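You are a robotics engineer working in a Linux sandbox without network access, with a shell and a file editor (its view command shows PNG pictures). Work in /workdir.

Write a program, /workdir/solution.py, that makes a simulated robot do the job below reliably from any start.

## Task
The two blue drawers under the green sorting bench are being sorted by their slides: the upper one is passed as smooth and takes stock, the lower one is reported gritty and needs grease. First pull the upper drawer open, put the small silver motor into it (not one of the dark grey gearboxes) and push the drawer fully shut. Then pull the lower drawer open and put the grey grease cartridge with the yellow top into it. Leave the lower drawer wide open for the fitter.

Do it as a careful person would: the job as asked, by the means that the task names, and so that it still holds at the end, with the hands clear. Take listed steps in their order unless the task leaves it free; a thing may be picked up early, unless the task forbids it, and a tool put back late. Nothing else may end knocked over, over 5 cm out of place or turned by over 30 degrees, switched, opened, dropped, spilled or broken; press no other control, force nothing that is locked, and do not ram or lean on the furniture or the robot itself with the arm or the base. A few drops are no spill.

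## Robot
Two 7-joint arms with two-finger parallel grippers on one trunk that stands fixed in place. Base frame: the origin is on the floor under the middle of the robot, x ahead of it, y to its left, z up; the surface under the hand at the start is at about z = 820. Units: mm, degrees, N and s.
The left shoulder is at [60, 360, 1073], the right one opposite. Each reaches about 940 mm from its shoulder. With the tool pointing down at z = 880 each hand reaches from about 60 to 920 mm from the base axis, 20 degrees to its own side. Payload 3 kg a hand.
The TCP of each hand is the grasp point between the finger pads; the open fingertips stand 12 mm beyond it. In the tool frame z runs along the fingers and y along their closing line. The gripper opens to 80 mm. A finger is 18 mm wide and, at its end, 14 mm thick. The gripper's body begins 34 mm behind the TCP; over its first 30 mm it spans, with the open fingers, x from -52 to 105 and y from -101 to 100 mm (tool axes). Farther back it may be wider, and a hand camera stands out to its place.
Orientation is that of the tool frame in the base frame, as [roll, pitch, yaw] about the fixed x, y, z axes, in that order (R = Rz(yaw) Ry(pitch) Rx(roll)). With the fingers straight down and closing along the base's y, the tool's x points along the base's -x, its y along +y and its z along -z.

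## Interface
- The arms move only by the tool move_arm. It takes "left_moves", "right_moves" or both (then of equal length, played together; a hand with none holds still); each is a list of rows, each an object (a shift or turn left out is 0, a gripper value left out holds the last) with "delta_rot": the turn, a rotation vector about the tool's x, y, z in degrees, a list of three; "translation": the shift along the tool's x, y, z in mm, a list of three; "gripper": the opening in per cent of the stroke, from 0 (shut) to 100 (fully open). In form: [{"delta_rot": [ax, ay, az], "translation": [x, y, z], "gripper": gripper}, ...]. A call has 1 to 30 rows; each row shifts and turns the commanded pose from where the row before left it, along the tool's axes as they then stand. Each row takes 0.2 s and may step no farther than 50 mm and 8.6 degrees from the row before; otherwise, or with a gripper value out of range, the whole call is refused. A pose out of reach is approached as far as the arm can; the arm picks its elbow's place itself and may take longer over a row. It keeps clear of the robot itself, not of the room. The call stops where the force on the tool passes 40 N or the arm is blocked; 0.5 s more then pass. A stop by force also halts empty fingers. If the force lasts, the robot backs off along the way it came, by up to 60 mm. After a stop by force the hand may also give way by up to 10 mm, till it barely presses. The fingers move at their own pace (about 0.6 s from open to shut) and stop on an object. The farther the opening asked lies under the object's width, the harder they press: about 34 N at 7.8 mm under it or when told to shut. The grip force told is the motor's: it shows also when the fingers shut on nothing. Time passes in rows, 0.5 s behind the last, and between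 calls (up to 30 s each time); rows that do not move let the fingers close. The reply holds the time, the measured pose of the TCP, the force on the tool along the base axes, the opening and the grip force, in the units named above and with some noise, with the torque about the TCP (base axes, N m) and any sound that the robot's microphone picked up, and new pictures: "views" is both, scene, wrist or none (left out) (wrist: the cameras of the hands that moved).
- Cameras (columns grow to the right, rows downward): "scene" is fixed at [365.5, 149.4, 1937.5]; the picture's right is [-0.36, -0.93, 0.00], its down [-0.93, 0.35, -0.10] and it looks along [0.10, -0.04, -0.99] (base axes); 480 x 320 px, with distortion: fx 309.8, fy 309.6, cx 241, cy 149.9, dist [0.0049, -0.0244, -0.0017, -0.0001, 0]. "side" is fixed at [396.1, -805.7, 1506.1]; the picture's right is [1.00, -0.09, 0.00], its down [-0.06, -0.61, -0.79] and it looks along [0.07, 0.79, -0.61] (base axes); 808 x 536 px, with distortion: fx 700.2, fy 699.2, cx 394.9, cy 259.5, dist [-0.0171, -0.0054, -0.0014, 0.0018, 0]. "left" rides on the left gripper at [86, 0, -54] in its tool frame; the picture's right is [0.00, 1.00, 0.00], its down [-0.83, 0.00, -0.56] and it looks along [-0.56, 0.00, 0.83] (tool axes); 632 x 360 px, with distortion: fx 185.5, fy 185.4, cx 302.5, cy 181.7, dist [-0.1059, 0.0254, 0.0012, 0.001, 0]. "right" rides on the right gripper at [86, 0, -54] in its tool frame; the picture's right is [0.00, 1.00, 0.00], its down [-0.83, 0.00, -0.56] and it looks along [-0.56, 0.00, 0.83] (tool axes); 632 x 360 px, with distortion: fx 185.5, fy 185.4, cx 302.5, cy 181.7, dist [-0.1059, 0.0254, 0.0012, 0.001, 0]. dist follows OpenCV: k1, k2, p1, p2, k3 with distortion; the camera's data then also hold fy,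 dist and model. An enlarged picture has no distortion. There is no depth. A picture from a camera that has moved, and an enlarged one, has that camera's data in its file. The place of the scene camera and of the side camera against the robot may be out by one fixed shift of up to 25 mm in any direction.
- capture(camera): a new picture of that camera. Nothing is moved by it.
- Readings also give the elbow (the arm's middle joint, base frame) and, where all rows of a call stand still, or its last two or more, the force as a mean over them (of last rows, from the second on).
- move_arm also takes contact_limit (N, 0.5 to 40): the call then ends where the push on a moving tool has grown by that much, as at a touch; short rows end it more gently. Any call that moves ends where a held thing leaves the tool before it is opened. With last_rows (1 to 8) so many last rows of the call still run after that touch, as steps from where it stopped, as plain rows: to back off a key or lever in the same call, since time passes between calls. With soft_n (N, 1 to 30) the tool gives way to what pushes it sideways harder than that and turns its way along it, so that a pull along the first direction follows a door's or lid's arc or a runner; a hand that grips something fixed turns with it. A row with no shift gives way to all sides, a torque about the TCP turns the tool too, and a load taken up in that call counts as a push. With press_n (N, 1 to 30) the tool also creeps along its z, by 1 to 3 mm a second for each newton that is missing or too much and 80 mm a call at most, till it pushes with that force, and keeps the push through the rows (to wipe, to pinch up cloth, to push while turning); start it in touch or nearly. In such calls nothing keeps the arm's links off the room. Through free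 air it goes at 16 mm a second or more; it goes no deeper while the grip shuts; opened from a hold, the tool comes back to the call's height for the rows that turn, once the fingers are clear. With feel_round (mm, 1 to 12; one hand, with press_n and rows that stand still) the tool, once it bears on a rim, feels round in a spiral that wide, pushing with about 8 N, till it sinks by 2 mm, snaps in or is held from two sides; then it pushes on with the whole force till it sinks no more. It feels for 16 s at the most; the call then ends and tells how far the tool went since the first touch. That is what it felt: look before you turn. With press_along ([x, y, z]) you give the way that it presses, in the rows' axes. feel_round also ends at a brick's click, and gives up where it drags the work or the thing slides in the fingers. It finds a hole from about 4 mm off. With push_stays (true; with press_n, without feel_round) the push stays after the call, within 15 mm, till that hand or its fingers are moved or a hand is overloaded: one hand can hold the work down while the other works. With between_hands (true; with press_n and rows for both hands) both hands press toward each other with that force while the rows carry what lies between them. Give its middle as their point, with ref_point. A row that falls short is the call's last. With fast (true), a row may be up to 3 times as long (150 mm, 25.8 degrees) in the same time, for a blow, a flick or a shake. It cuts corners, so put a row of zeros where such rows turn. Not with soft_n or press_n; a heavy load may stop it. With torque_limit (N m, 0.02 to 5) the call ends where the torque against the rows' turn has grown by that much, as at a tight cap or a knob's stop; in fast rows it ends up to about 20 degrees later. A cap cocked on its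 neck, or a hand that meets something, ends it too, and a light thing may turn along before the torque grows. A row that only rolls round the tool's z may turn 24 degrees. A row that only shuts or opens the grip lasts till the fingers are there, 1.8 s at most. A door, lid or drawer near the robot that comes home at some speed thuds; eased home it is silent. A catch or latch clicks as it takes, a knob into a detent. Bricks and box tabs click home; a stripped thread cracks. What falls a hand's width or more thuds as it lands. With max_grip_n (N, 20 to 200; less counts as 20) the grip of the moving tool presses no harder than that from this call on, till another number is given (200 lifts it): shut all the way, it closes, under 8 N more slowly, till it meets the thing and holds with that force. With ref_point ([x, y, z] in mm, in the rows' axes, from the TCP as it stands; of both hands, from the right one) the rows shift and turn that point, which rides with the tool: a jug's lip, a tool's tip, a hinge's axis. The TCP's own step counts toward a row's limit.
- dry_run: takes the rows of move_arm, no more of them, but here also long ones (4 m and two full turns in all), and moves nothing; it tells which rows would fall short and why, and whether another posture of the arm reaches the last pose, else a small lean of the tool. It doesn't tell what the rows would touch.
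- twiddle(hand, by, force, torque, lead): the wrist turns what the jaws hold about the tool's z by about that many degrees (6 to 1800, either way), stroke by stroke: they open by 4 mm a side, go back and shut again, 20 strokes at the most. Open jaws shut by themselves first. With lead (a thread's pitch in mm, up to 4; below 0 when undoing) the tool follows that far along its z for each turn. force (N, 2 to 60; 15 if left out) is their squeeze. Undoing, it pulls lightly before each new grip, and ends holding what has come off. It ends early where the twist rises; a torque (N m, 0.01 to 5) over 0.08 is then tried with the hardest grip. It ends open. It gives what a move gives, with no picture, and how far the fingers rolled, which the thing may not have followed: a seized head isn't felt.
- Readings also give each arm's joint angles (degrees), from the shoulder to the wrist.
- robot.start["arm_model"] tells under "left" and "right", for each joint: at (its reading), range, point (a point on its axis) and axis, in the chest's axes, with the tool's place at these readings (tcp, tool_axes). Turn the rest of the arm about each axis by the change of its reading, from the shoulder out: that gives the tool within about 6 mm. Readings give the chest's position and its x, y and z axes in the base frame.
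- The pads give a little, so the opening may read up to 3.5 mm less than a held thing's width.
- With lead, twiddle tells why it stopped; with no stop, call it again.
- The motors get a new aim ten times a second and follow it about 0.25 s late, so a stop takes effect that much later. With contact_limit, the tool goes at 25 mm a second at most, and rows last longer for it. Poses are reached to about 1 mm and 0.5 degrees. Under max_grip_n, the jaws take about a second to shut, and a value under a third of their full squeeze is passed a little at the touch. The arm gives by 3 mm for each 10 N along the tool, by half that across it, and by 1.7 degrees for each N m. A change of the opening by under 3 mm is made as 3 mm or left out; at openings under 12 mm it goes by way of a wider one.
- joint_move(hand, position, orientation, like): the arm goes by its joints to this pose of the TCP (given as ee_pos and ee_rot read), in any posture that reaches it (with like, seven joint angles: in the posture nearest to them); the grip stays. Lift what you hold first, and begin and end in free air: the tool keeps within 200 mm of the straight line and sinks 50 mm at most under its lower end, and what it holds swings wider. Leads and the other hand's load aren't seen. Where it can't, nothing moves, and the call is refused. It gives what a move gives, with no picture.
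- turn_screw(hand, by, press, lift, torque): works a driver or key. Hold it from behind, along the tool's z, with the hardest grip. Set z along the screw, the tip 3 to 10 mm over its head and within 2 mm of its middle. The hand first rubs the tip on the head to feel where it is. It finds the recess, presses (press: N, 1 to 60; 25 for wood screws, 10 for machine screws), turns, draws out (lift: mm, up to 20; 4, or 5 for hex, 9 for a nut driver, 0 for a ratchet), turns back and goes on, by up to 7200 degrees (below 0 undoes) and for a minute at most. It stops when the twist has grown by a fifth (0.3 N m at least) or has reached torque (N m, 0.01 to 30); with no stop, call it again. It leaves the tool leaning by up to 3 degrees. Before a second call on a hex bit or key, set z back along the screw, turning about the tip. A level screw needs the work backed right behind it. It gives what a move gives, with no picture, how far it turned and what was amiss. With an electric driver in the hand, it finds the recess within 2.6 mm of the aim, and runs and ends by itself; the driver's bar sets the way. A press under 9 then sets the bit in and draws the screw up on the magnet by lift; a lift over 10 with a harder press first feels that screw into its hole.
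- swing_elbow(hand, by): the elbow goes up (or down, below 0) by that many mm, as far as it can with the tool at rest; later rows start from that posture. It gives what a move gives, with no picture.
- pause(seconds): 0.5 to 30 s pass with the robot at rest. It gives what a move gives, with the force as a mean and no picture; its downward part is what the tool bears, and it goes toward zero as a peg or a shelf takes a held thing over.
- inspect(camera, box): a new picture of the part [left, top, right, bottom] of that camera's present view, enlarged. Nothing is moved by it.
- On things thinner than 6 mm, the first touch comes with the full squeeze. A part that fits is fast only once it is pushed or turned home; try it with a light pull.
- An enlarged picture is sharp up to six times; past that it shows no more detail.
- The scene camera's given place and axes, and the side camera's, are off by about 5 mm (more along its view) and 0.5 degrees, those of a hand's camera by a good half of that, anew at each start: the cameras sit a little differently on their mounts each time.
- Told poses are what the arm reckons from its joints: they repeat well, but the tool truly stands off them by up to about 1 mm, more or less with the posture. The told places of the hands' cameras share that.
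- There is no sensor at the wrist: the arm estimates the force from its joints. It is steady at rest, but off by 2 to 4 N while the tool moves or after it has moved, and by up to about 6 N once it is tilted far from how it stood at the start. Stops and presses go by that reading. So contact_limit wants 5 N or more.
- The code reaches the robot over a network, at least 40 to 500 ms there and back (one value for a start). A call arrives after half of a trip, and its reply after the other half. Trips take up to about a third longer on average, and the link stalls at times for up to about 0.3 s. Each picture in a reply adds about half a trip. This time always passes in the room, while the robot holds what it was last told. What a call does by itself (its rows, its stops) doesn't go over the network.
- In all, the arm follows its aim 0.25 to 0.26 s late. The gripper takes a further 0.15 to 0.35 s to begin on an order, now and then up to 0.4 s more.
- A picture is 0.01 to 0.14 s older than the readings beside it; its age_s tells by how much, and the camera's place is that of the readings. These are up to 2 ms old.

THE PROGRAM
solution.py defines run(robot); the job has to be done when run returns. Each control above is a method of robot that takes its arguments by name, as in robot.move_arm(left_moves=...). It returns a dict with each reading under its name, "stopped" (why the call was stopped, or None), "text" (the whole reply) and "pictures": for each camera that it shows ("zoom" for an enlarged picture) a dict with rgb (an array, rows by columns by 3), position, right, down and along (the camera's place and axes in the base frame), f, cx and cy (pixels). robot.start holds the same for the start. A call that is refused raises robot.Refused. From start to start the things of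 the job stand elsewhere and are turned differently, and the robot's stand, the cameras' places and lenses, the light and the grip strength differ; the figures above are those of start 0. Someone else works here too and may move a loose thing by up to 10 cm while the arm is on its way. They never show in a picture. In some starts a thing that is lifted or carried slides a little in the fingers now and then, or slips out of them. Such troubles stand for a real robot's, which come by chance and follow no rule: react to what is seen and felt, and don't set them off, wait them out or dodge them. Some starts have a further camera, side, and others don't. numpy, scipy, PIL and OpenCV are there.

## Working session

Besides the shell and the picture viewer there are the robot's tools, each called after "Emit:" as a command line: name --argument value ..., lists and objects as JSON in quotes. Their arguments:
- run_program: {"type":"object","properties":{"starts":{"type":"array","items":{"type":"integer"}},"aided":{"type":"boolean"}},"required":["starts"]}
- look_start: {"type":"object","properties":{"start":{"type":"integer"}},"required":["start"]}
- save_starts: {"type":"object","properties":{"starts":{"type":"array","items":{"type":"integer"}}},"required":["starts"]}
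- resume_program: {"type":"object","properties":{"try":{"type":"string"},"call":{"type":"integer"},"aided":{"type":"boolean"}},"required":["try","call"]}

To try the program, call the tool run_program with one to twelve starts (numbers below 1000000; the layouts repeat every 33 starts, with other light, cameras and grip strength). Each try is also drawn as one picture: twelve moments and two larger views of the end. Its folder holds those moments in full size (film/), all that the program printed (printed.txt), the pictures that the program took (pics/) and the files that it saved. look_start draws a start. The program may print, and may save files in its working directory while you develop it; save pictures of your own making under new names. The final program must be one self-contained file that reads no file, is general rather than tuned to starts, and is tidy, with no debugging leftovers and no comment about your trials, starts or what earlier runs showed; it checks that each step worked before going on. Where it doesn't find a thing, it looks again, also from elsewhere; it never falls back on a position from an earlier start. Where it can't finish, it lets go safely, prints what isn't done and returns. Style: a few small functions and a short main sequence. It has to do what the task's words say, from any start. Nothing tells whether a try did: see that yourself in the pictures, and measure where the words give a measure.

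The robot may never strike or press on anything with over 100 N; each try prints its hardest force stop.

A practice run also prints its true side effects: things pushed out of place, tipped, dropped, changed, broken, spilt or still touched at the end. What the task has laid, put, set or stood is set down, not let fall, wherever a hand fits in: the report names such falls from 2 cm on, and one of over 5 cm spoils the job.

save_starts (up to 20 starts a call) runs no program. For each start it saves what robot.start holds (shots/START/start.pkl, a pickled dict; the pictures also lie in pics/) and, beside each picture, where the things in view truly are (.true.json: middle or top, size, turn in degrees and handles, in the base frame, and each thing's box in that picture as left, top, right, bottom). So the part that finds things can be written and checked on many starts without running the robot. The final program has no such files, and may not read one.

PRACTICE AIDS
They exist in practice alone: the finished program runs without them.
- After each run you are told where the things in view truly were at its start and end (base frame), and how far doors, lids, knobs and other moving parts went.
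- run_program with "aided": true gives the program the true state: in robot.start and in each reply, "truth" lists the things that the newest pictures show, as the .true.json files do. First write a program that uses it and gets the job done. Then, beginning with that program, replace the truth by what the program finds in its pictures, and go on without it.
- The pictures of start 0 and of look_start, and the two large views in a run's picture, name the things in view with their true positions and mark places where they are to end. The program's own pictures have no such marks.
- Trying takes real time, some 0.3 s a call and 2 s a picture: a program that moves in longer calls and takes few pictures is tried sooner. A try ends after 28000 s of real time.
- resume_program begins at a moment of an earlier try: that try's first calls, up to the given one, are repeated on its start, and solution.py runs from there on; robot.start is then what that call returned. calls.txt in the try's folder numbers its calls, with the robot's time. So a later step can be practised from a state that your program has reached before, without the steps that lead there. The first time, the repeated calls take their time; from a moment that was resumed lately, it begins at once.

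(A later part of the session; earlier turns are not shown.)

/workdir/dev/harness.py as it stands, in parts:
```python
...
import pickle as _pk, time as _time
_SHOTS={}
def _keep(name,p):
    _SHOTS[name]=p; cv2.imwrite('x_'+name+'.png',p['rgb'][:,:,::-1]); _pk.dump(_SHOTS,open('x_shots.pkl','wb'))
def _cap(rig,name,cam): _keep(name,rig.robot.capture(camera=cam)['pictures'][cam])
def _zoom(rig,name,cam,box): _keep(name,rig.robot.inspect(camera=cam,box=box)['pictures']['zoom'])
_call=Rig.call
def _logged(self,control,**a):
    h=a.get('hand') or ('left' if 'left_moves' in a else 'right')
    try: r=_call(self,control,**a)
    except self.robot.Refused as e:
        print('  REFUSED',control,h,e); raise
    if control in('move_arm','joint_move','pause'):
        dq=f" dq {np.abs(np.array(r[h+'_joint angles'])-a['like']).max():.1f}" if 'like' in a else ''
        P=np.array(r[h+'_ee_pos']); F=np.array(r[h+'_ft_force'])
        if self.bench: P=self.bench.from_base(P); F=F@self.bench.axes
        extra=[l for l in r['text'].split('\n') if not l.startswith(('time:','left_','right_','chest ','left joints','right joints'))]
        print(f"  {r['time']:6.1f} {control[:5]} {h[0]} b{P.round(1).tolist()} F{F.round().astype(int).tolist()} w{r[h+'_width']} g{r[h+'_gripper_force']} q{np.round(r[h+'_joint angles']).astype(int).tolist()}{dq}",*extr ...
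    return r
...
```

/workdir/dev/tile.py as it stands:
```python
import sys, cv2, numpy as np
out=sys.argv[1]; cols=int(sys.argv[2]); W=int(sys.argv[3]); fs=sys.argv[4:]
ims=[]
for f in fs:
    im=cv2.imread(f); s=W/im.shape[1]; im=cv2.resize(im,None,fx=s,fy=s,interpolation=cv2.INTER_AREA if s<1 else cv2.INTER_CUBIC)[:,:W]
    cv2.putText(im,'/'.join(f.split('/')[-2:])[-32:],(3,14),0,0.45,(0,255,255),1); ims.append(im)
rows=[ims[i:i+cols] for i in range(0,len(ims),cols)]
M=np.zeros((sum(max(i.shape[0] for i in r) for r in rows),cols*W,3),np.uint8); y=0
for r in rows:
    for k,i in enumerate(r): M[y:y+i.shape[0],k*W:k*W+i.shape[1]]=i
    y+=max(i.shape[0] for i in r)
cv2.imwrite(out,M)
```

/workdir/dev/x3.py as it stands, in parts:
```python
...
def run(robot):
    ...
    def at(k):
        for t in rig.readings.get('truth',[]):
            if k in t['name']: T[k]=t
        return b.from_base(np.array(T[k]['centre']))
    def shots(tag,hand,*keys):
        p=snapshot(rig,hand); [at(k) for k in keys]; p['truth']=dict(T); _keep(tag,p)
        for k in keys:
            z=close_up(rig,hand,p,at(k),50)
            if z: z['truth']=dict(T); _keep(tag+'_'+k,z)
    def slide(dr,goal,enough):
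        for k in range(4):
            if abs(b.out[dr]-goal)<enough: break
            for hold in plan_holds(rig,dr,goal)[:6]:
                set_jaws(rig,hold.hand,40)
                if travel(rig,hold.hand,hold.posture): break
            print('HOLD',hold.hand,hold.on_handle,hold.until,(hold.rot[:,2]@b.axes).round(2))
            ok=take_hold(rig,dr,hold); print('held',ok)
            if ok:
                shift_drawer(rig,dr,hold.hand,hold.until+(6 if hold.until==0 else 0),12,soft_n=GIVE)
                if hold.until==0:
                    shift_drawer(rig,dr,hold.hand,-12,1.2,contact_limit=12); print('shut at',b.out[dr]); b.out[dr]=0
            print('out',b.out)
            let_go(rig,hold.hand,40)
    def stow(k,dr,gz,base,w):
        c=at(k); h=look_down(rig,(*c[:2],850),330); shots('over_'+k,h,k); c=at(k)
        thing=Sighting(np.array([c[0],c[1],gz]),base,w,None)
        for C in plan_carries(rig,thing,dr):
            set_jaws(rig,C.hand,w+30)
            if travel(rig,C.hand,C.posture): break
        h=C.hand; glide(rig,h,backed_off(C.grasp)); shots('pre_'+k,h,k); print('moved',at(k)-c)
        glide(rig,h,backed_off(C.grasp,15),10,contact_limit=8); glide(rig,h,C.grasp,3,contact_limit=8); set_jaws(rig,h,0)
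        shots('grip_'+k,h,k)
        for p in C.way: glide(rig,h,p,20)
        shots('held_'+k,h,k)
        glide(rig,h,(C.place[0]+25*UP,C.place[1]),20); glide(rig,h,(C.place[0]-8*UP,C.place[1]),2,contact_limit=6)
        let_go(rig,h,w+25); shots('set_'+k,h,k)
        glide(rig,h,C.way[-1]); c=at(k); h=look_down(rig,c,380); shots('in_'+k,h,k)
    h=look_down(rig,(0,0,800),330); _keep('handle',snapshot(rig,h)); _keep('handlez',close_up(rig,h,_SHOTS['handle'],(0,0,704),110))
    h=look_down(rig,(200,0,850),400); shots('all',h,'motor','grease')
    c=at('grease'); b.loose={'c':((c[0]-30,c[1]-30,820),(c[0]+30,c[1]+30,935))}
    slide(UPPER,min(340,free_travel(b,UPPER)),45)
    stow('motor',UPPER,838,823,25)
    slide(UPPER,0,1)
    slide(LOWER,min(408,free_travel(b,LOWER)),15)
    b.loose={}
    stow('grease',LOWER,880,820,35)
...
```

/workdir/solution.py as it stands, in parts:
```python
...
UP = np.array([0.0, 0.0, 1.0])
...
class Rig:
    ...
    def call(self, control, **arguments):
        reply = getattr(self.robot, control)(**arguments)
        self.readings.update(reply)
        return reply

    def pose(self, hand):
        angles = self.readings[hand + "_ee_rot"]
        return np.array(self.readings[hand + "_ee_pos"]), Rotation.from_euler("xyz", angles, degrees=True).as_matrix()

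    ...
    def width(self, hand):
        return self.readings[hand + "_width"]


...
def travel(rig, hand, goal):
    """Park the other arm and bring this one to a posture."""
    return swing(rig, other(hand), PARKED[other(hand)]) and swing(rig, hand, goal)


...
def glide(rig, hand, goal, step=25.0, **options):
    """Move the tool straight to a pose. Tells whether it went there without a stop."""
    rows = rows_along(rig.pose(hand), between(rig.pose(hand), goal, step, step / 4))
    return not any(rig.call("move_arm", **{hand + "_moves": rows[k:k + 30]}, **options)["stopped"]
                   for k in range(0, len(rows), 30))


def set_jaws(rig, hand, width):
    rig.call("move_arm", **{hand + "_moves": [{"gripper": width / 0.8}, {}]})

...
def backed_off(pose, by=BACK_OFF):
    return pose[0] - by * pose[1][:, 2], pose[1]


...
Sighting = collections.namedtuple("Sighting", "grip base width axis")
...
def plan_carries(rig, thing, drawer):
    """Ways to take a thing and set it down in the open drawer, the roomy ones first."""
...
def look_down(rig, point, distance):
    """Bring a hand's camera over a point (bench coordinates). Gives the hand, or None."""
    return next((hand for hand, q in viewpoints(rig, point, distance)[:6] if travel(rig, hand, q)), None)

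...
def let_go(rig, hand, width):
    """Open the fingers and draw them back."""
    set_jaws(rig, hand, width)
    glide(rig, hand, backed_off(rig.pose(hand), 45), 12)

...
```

```bash
cd /workdir; cut -c1-210 runs/005_start0/printed.txt | grep -v ' joint ' | head -120; cd runs/005_start0; python ../../dev/tile.py ../../dev/t.png 3 632 x_handle.png x_handlez.png x_all.png x_all_motor.png x_all_grease.png x_over_motor.png x_over_motor_motor.png x_pre_motor.png x_pre_motor_motor.png x_grip_motor.png x_grip_motor_motor.png x_held_motor_motor.png
```

```text
    18.9 move_ l b[142.4, -30.5, 1172.1] F[0, 1, 0] w40.0 g0.0 q[22, 28, 4, 68, -17, 73, -124]
HOLD left True 132.22222222222223 [ 0.82  0.57 -0.  ]
    25.0 move_ l b[-49.3, -33.9, 703.4] F[0, 2, 4] w40.0 g0.0 q[36, 64, 13, 105, -105, 98, -105]
    28.1 move_ l b[0.3, 0.2, 703.9] F[-1, 1, 2] w40.0 g0.1 q[33, 64, 9, 103, -109, 93, -105]
    30.6 move_ l b[0.3, 0.2, 703.4] F[-1, 1, 2] w10.9 g33.8 q[34, 64, 9, 103, -109, 93, -105]
held True
    35.1 move_ l b[-124.5, -0.3, 703.5] F[16, 0, 2] w10.9 g34.3 q[40, 60, 13, 117, -100, 101, -95]
out [np.float64(124.79999999999995), 0.0]
    37.0 move_ l b[-124.5, -0.3, 703.5] F[1, 2, 2] w39.8 g0.0 q[40, 60, 13, 117, -100, 101, -95]
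    38.5 move_ l b[-168.2, -26.0, 704.1] F[1, 2, 3] w39.8 g0.0 q[43, 61, 16, 117, -95, 104, -94]
    41.2 move_ l b[-168.0, -25.8, 704.1] F[0, 2, 3] w39.8 g0.1 q[43, 61, 16, 117, -95, 104, -94]
HOLD left True 163.92727272727268 [ 0.77  0.57 -0.28]
    44.7 move_ l b[-170.7, -35.3, 720.8] F[0, 1, 2] w39.8 g0.0 q[15, 60, 40, 125, -106, 106, -113]
    47.8 move_ l b[-125.0, 0.6, 703.9] F[-1, 1, 3] w39.8 g0.0 q[12, 60, 35, 124, -112, 101, -114]
    50.3 move_ l b[-125.1, 0.4, 704.0] F[-1, 1, 3] w10.9 g33.8 q[11, 60, 35, 124, -112, 101, -114]
held True
    52.4 move_ l b[-157.6, 0.4, 704.2] F[15, -3, 1] w10.9 g34.0 q[13, 59, 36, 127, -109, 103, -111]
out [np.float64(157.29999999999995), 0.0]
    54.5 move_ l b[-157.7, 0.4, 704.2] F[0, 1, 3] w39.8 g0.0 q[13, 59, 36, 127, -109, 102, -111]
    56.0 move_ l b[-198.4, -24.9, 716.8] F[0, 1, 3] w39.8 g0.1 q[16, 59, 40, 128, -104, 106, -109]
    59.7 move_ r b[-119.3, -565.9, 1326.6] F[0, 1, 0] w40.0 g0.1 q[-9, -18, -1, 100, 0, 98, -10]
HOLD right False 340.0 [ 0.  0. -1.]
    70.0 move_ r b[-78.1, -202.9, 801.9] F[0, 0, 1] w40.0 g0.0 q[31, 28, 0, 126, 0, 27, 32]
    73.1 move_ r b[-77.1, -203.0, 742.2] F[0, 0, 2] w40.0 g0.2 q[31, 36, 0, 123, 0, 21, 32]
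    75.6 move_ r b[-77.4, -204.2, 741.9] F[0, -2, 0] w5.0 g34.0 q[31, 36, 0, 123, 0, 21, 31]
held True
    81.5 move_ r b[-253.8, -204.3, 742.1] F[16, -5, 1] w5.0 g33.6 q[45, 25, -1, 150, 1, 4, 44]
out [np.float64(333.7), 0.0]
    83.4 move_ r b[-253.8, -204.3, 742.1] F[1, 0, 0] w40.0 g0.0 q[45, 25, -1, 150, 1, 4, 44]
    84.8 move_ r b[-259.8, -203.0, 787.5] F[0, 0, 0] w40.0 g0.0 q[45, 16, 0, 153, 1, 11, 44]
    95.2 move_ r b[213.2, -255.6, 1101.8] F[1, 0, 0] w55.0 g0.0 q[17, 45, 6, 51, -19, 74, -124]
   101.7 move_ r b[257.6, -292.1, 910.3] F[0, 0, 0] w55.0 g0.1 q[13, 60, 2, 52, -2, 56, 0]
moved [0. 0. 0.]
   104.8 move_ r b[265.4, -290.1, 865.9] F[0, 0, 1] w55.0 g0.2 q[13, 68, 2, 44, -2, 56, 0]
   106.5 move_ r b[269.1, -289.3, 850.7] F[0, -1, 0] w55.0 g0.0 q[13, 72, 2, 39, -2, 57, 0]
   108.5 move_ r b[269.1, -288.7, 851.4] F[0, 0, 1] w23.8 g33.9 q[13, 72, 2, 38, -2, 58, 1]
   110.3 move_ r b[268.9, -289.1, 895.5] F[0, -1, -1] w23.8 g34.2 q[13, 67, 2, 41, -2, 60, 1]
   114.2 move_ r b[70.0, -60.4, 897.1] F[1, -2, -1] w23.8 g33.9 q[28, 42, 8, 86, -7, 40, 4]
   117.3 move_ r b[-142.3, -0.4, 897.0] F[0, -1, 0] w23.8 g34.1 q[37, 24, 13, 117, -11, 27, 8]
   120.8 move_ r b[-142.4, 0.6, 701.6] F[0, 0, 1] w23.8 g33.9 q[44, 50, 5, 109, -18, 10, 13]
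   124.8 move_ r b[-142.2, 1.0, 675.4] F[0, -2, 1] w23.8 g33.7 q[44, 54, 4, 106, -18, 8, 13] stopped in row 17 (right hand): the force on the tool changed by as much as was asked; the commanded pose now lies on
   126.2 move_ r b[-142.2, 1.0, 675.4] F[0, -1, 0] w49.7 g0.0 q[44, 54, 4, 106, -18, 8, 13]
   127.7 move_ r b[-148.6, -6.5, 718.8] F[0, 0, 0] w49.7 g0.1 q[43, 46, 5, 113, -18, 9, 13]
   130.6 move_ r b[-141.9, -0.1, 896.9] F[1, -1, -1] w49.7 g0.0 q[36, 25, 14, 117, -11, 28, 7]
   144.0 move_ l b[-85.0, -31.3, 967.2] F[0, -2, 0] w39.8 g0.0 q[-2, 17, 33, 113, -9, 71, 7]
HOLD left False 137.40588235294118 [ 0.  0. -1.]
   148.0 move_ l b[-254.3, -203.4, 802.0] F[1, -1, 0] w39.8 g0.0 q[44, 25, 10, 131, -10, 25, 63]
   151.0 move_ l b[-253.3, -202.3, 742.2] F[0, -1, 2] w39.8 g0.0 q[47, 34, 7, 129, -13, 18, 65]
   153.3 move_ l b[-253.2, -204.4, 742.7] F[0, -6, 2] w5.0 g33.6 q[47, 34, 7, 129, -13, 18, 65]
held True
   159.6 move_ l b[-62.6, -204.6, 742.7] F[-15, 2, 6] w5.0 g34.1 q[34, 48, 8, 100, -10, 34, 48]
out [np.float64(143.10000000000002), 0.0]
   161.8 move_ l b[-62.6, -204.6, 742.7] F[0, 1, 1] w40.0 g0.1 q[34, 48, 8, 100, -10, 34, 48]
   163.2 move_ l b[-56.7, -202.6, 787.5] F[0, 1, 0] w40.0 g0.0 q[33, 42, 9, 101, -9, 38, 47]
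   165.6 move_ l b[-56.3, -202.1, 787.0] F[0, 1, 0] w40.0 g0.0 q[33, 42, 9, 101, -9, 37, 47]
HOLD left True 17.887500000000003 [ 0.77 -0.57 -0.28]
   174.1 move_ l b[-189.0, 34.5, 721.5] F[2, 0, 4] w40.0 g0.1 q[-14, 47, 21, 153, 151, 81, 79]
   177.2 move_ l b[-143.5, -0.3, 703.8] F[0, 1, 4] w40.0 g0.1 q[-11, 51, 24, 144, 156, 76, 79]
   179.4 move_ l b[-143.5, -0.3, 704.2] F[0, 1, 4] w10.9 g34.2 q[-11, 51, 24, 144, 156, 76, 79]
held True
   183.7 move_ l b[-25.5, 0.1, 704.1] F[-15, 2, 9] w10.9 g34.3 q[-11, 53, 24, 125, 152, 61, 87]
out [np.float64(25.100000000000023), 0.0]
   185.6 move_ l b[-25.5, 0.1, 704.2] F[0, 0, 4] w39.8 g0.1 q[-11, 53, 24, 125, 152, 61, 87]
   187.1 move_ l b[-53.2, 25.1, 716.9] F[1, 0, 4] w39.8 g0.2 q[-14, 49, 24, 133, 151, 64, 86]
   190.0 move_ l b[-52.9, 25.2, 716.7] F[1, 0, 4] w39.8 g0.0 q[-14, 50, 24, 133, 151, 64, 86]
HOLD left True 0.0 [ 0.94 -0.34 -0.  ]
   192.7 move_ l b[-81.5, 20.7, 703.8] F[2, 1, 5] w39.8 g0.0 q[-38, 78, 36, 134, 142, 86, 46]
   195.8 move_ l b[-25.2, -0.5, 703.5] F[1, 0, 5] w39.8 g0.1 q[-35, 79, 40, 124, 145, 80, 48]
   198.3 move_ l b[-25.3, -0.4, 703.3] F[1, 1, 4] w10.9 g33.7 q[-35, 79, 40, 124, 145, 79, 48]
held True
   199.7 move_ l b[-13.1, -0.3, 703.3] F[-14, 3, 6] w10.9 g33.5 q[-34, 79, 40, 123, 146, 78, 48]
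   204.5 move_ l b[0.1, -0.2, 703.4] F[1, 1, 4] w10.9 g33.9 q[-34, 79, 41, 120, 146, 76, 49] stopped in row 20 (left hand): the force on the tool changed by as much as was asked; the commanded pose now lies on 
shut at -0.2999999999999545
out [0, 0.0]
   206.2 move_ l b[0.0, -0.6, 704.0] F[1, 1, 4] w39.8 g0.0 q[-34, 79, 41, 121, 146, 76, 49]
   207.8 move_ l b[-41.8, 14.7, 704.4] F[2, 2, 4] w39.8 g0.0 q[-37, 78, 39, 128, 143, 80, 48]
   211.7 move_ l b[-41.7, 14.6, 704.4] F[2, 2, 4] w39.8 g0.1 q[-37, 78, 39, 128, 143, 80, 48]
HOLD left True 194.28571428571428 [ 0.82 -0.57 -0.  ]
   215.0 move_ l b[-49.4, 34.9, 570.4] F[2, 1, 5] w39.8 g0.1 q[-16, 84, 18, 108, 134, 85, 70]
   218.0 move_ l b[-0.8, 0.0, 570.8] F[2, 1, 5] w39.8 g0.0 q[-12, 86, 21, 99, 137, 78, 72]
   220.5 move_ l b[-0.8, 0.2, 570.5] F[2, 2, 5] w10.9 g34.0 q[-12, 86, 21, 99, 137, 78, 72]
held True
   226.6 move_ l b[-189.7, 0.3, 570.3] F[10, 1, 5] w10.9 g34.3 q[-19, 90, 18, 122, 130, 96, 55]
out [0, np.float64(188.90000000000003)]
   228.5 move_ l b[-189.7, 0.3, 570.4] F[1, 2, 6] w39.8 g0.1 q[-19, 90, 18, 122, 130, 96, 55]
   230.0 move_ l b[-231.7, 25.4, 572.1] F[2, 0, 4] w39.8 g0.0 q[-21, 91, 14, 126, 125, 100, 52]
   233.9 move_ r b[-118.4, -566.7, 1327.0] F[0, 1, 0] w39.7 g0.1 q[-9, -18, 0, 100, 0, 98, -10]
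HOLD right False 408.0 [ 0.  0. -1.]
   253.0 move_ r b[-109.0, -203.1, 668.7] F[1, 0, 1] w39.7 g0.1 q[8, 49, 19, 120, -48, 19, -112]
   256.1 move_ r b[-109.0, -202.8, 607.6] F[1, 0, 1] w39.7 g0.0 q[12, 58, 14, 113, -51, 15, -110]
   258.5 move_ r b[-108.6, -203.9, 607.7] F[1, -3, 2] w5.0 g34.0 q[12, 58, 14, 113, -52, 15, -110]
held True
   265.2 move_ r b[-324.6, -204.7, 607.6] F[6, -6, 11] w5.0 g33.7 q[64, 55, -20, 138, -57, -19, -73]
out [0, np.float64(404.90000000000003)]
   267.5 move_ r b[-325.0, -204.7, 607.6] F[2, 0, 0] w40.0 g0.0 q[63, 55, -19, 137, -57, -19, -73]
   269.0 move_ r b[-327.2, -202.6, 653.1] F[0, 0, -1] w40.0 g0.0 q[58, 44, -16, 143, -62, -13, -72]
   285.1 move_ l b[171.4, -8.1, 1102.1] F[0, 1, 1] w64.9 g0.0 q[24, 33, -4, 71, -13, 66, -124]
   293.7 move_ l b[215.7, 25.8, 952.7] F[0, 0, 1] w64.9 g0.1 q[-23, 71, 73, 66, -70, 72, 25]
moved [0. 0. 0.]
   296.8 move_ l b[224.9, 25.3, 908.7] F[2, 0, 2] w64.9 g0.0 q[-21, 74, 70, 64, -71, 68, 25]
   298.7 move_ l b[228.6, 24.2, 893.2] F[1, 0, 2] w64.9 g0.0 q[-20, 75, 68, 63, -72, 67, 24]
   300.7 move_ l b[228.6, 24.3, 893.2] F[1, 0, 2] w35.8 g34.1 q[-20, 75, 68, 63, -72, 67, 24]
   302.6 move_ l b[228.5, 24.0, 938.8] F[0, 0, 0] w35.8 g33.9 q[-20, 73, 71, 62, -71, 71, 24]
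   304.9 move_ l b[69.4, 23.5, 939.3] F[0, -1, 1] w35.8 g33.9 q[-46, 63, 80, 108, -73, 63, 36]
   308.1 move_ l b[-178.1, 0.4, 938.2] F[0, 0, 1] w35.8 g34.3 q[-70, 58, 98, 149, -76, 59, 50]
   312.9 move_ l b[-176.9, 0.3, 613.7] F[0, 0, 0] w35.8 g33.5 q[-40, 79, 47, 128, -125, 45, 70]
   316.7 move_ l b[-177.4, -0.4, 587.1] F[0, 0, 2] w35.8 g34.2 q[-39, 83, 46, 125, -128, 45, 70] stopped in row 16 (left hand): the force on the tool changed by as much as was asked; the commanded pose now lies
   318.2 move_ l b[-177.4, -0.4, 587.0] F[0, 0, 2] w59.8 g0.1 q[-39, 83, 46, 125, -128, 45, 70]
   319.7 move_ l b[-185.6, 5.4, 630.3] F[0, 0, 1] w59.8 g0.0 q[-42, 77, 48, 132, -125, 46, 71]
   323.6 move_ l b[-176.7, 0.0, 938.6] F[0, 0, 1] w59.8 g0.0 q[-70, 56, 98, 149, -75, 57, 49]
```

View /workdir/dev/t.png

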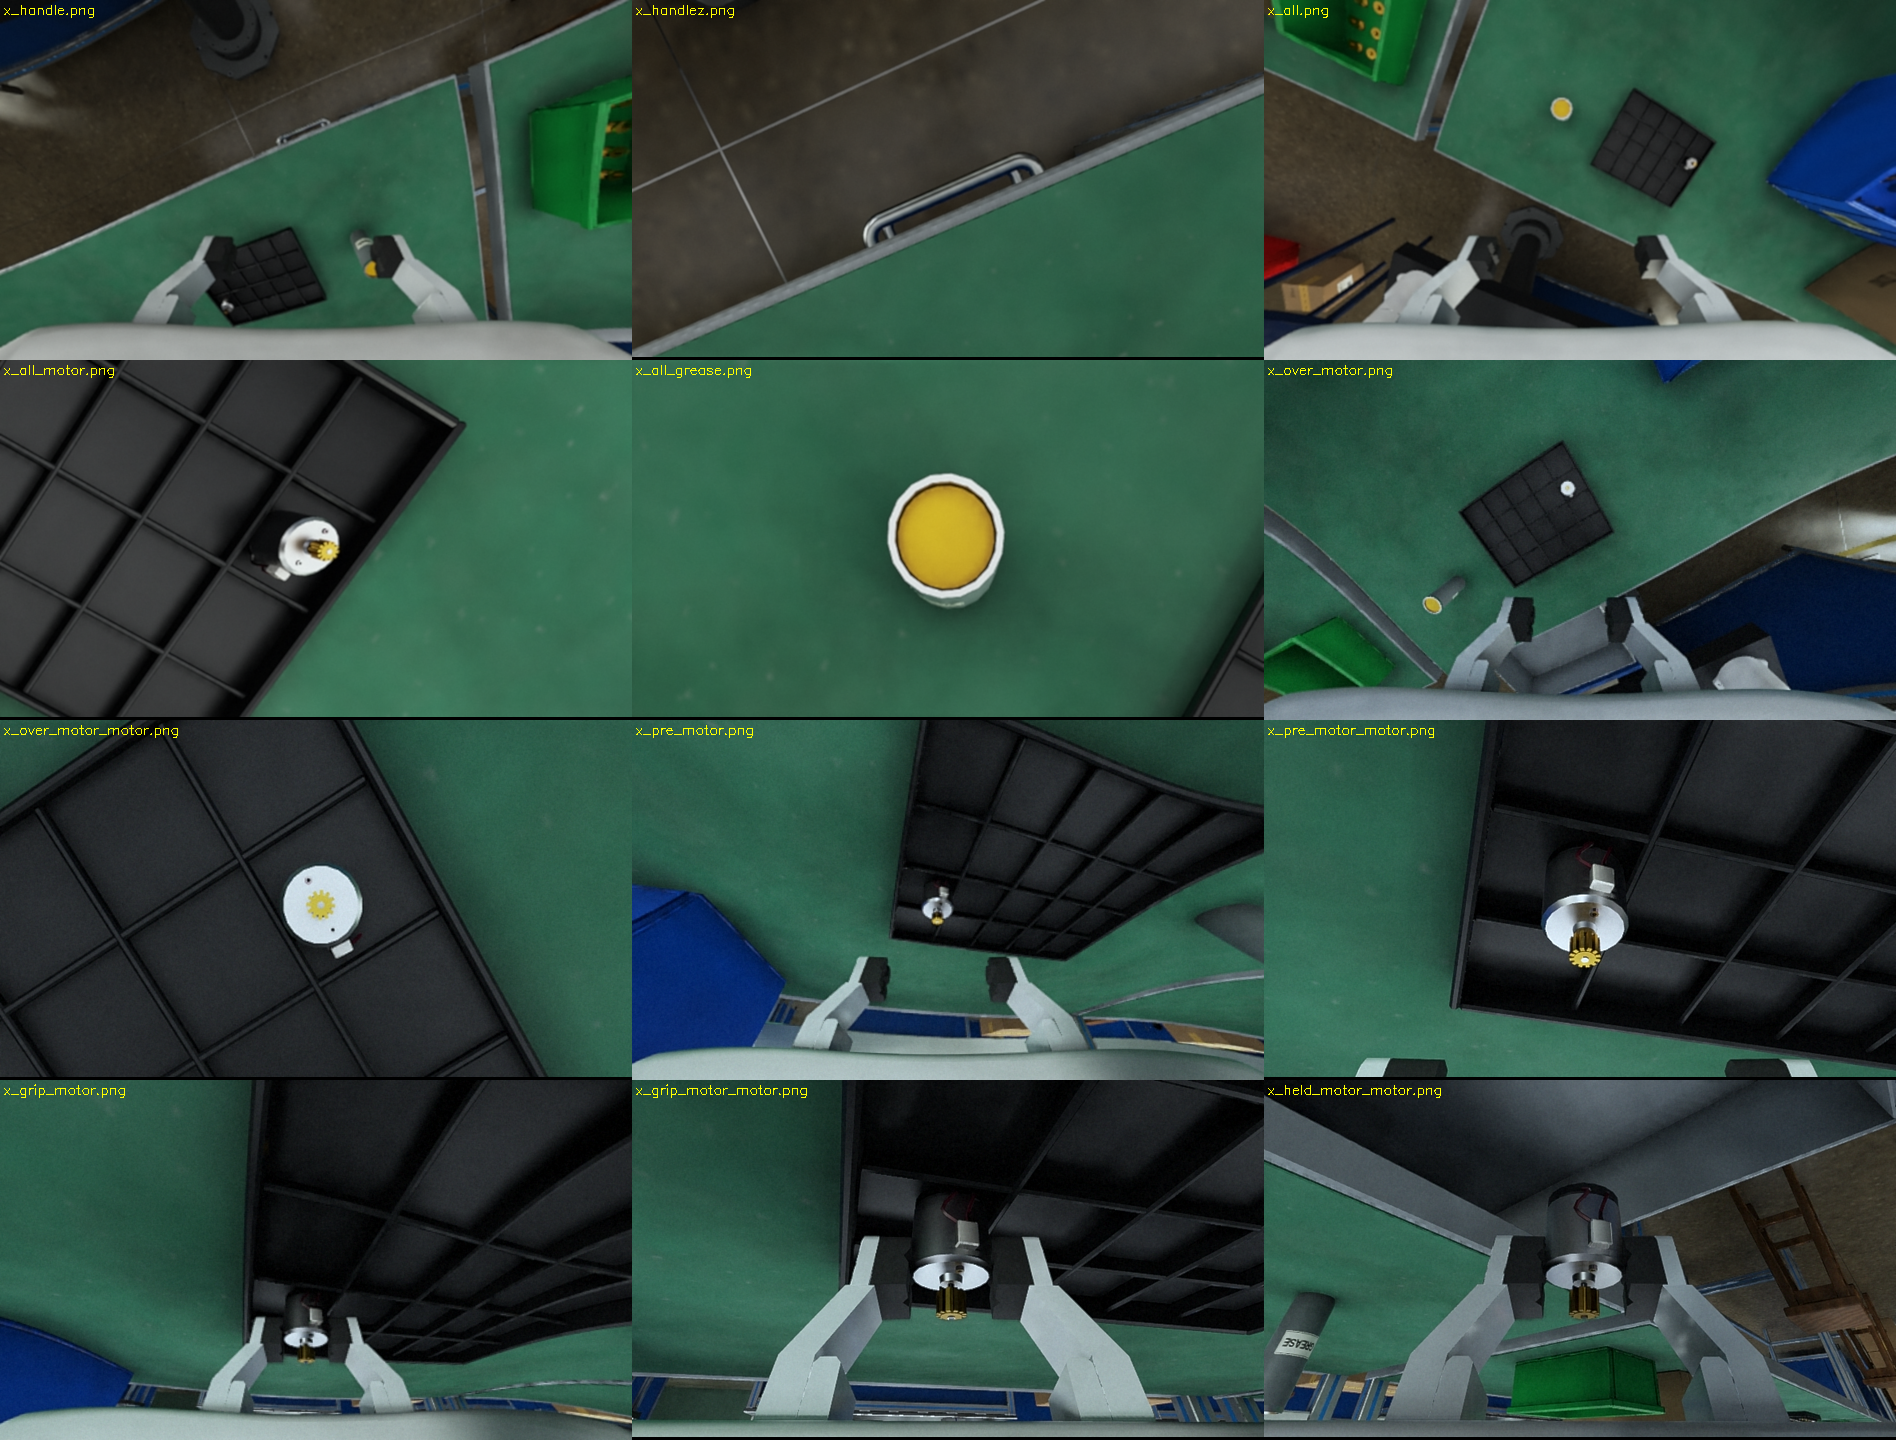

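View /workdir/runs/005_start0/film.png

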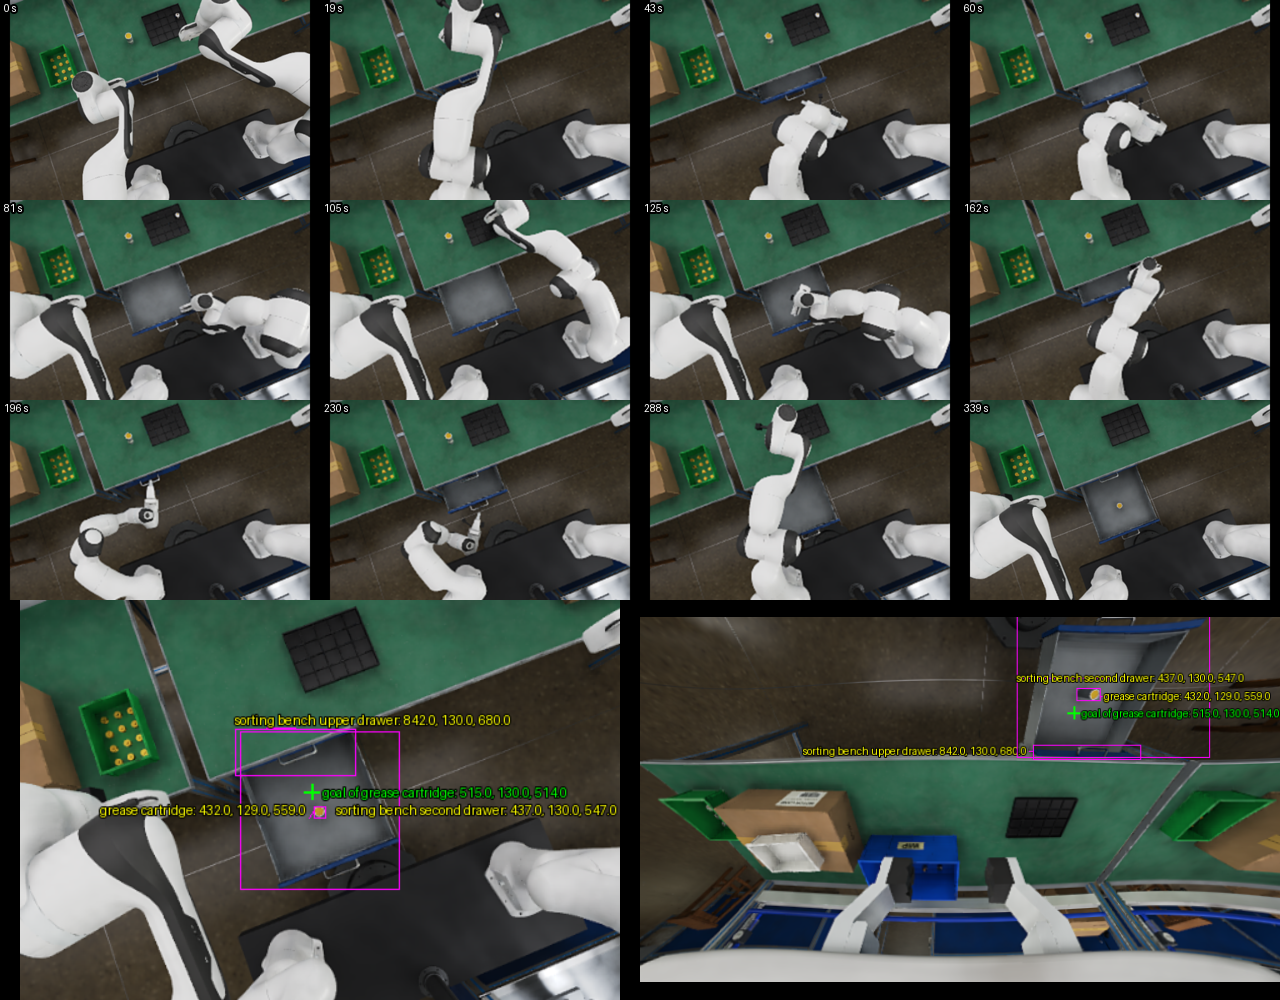

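```bash
cd /workdir/runs/005_start0; python ../../dev/tile.py ../../dev/t.png 3 632 x_set_motor.png x_set_motor_motor.png x_in_motor.png x_in_motor_motor.png x_over_grease.png x_pre_grease.png x_pre_grease_grease.png x_grip_grease.png x_set_grease.png x_set_grease_grease.png x_in_grease.png x_in_grease_grease.png
```

```text
(no output)
```

View /workdir/dev/t.png

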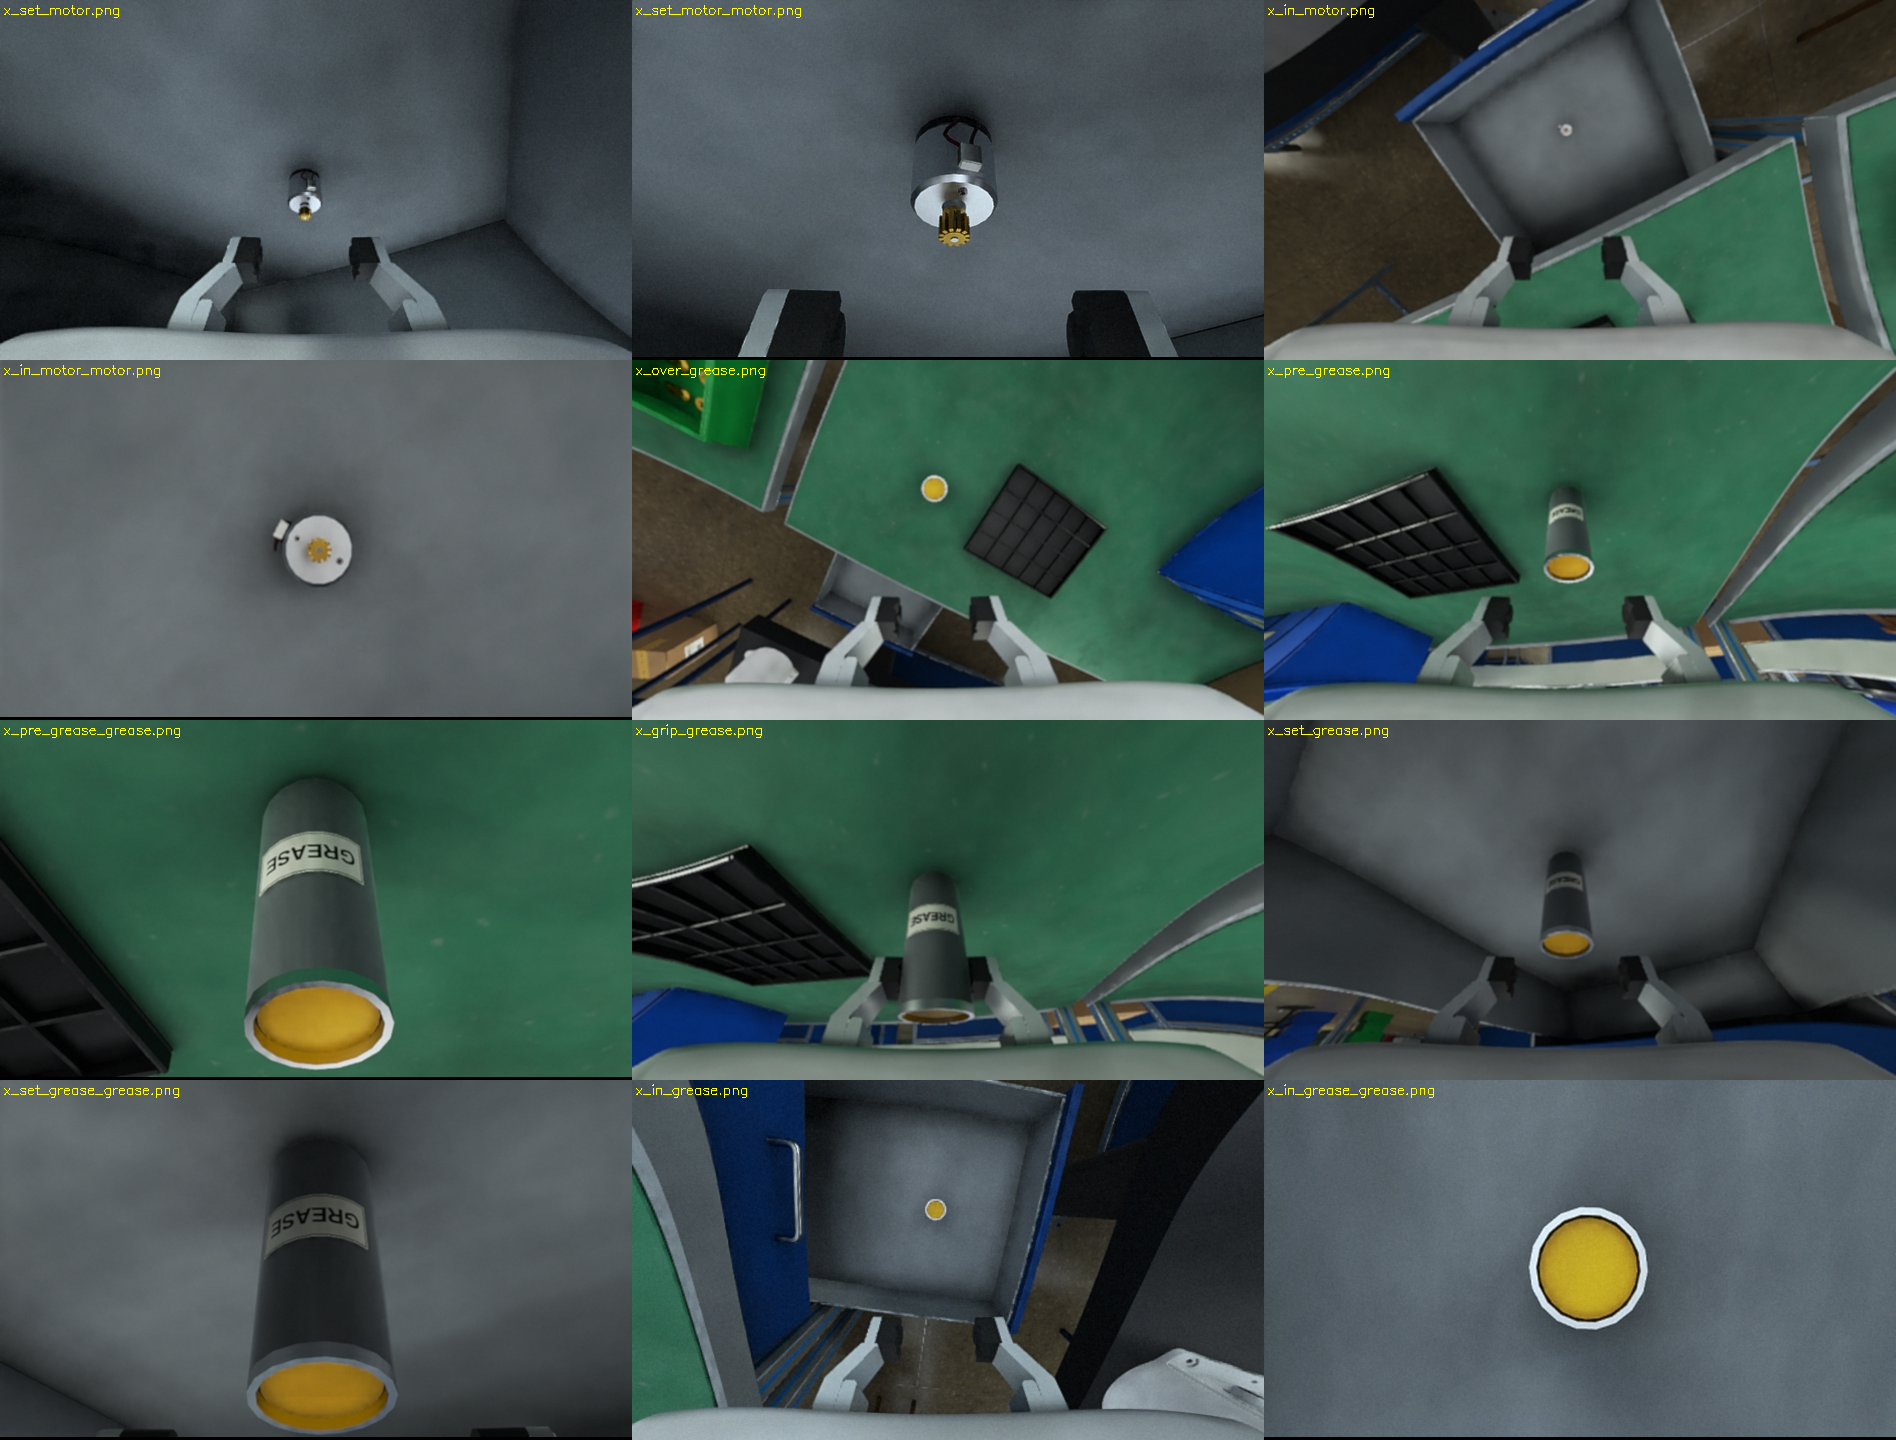

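```bash
cd /workdir; python - <<'E'
s=open('dev/harness.py').read()
s=s.replace("_SHOTS={}\n","_SHOTS={}\n_print=print\ndef _log(*a):\n    with open('x_log.txt','a') as f: _print(*a,file=f)\ndef print(*a):\n    _log(*a); _print(*a)\n")
s=s.replace("        print(f\"  {r['time']","        _log(f\"  {r['time']").replace("print('  REFUSED'","print('  REFUSED'")
s=s.replace("_SHOTS[name]=p; cv2.imwrite('x_'+name+'.png',p['rgb'][:,:,::-1]); _pk.dump(_SHOTS,open('x_shots.pkl','wb'))","_SHOTS[name]=p; cv2.imwrite('x_'+name+'.png',p['rgb'][:,:,::-1]); _pk.dump({k:v for k,v in p.items() if k!='rgb'},open('x_'+name+'.pkl','wb'))")
open('dev/harness.py','w').write(s)
s=open('dev/x3.py').read()
s=s.replace("print('HOLD'","_log('HOLD'").replace("print('held'","_log('held'").replace("print('out'","_log('out'")
a=s.index("    def stow"); b=s.index("    h=look_down(rig,(0,0,800)")
s=s[:a]+'''    def stow(k,dr,gz,base,w):
      for n in range(3):
        rig.call('capture',camera='side' if 'side' in robot.start['pictures'] else 'scene')
        c=at(k); h=look_down(rig,c,330); shots(f'over{n}_'+k,h,k); c=at(k)
        if T[k]['tilt']>10 or c[2]<800: print('lying',T[k],c); return
        thing=Sighting(np.array([c[0],c[1],gz]),base,w,None)
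        for C in plan_carries(rig,thing,dr):
            set_jaws(rig,C.hand,w+30)
            if travel(rig,C.hand,C.posture): break
        h=C.hand; glide(rig,h,backed_off(C.grasp)); shots(f'pre{n}_'+k,h,k)
        if np.abs(at(k)-c).max()>3: print(k,'moved',at(k)-c,T[k]); continue
        ok=glide(rig,h,backed_off(C.grasp,15),10,contact_limit=8) and glide(rig,h,C.grasp,3,contact_limit=8); set_jaws(rig,h,0)
        print(k,'grip',ok,rig.width(h),rig.readings[h+'_gripper_force'])
        if rig.width(h)<w-5: let_go(rig,h,w+25); continue
        ok=all(glide(rig,h,p,20) for p in C.way) and glide(rig,h,(C.place[0]+25*UP,C.place[1]),20)
        if not ok:
            print('STOP',rig.readings['stopped'],rig.width(h)); shots(f'lost{n}_'+k,h,k); set_jaws(rig,h,w+25); glide(rig,h,(rig.pose(h)[0]+60*UP,rig.pose(h)[1])); continue
        glide(rig,h,(C.place[0]-8*UP,C.place[1]),2,contact_limit=6); print('set',(rig.pose(h)[0]-C.place[0]).round(1),rig.width(h))
        let_go(rig,h,w+25); shots('set_'+k,h,k)
        glide(rig,h,C.way[-1]); c=at(k); shots('in_'+k,h,k); return
'''+s[b:]
open('dev/x3.py','w').write(s)
E
cat src/*.py dev/harness.py dev/x3.py > solution.py; python -c "import solution"
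```

```text
(no output)
```

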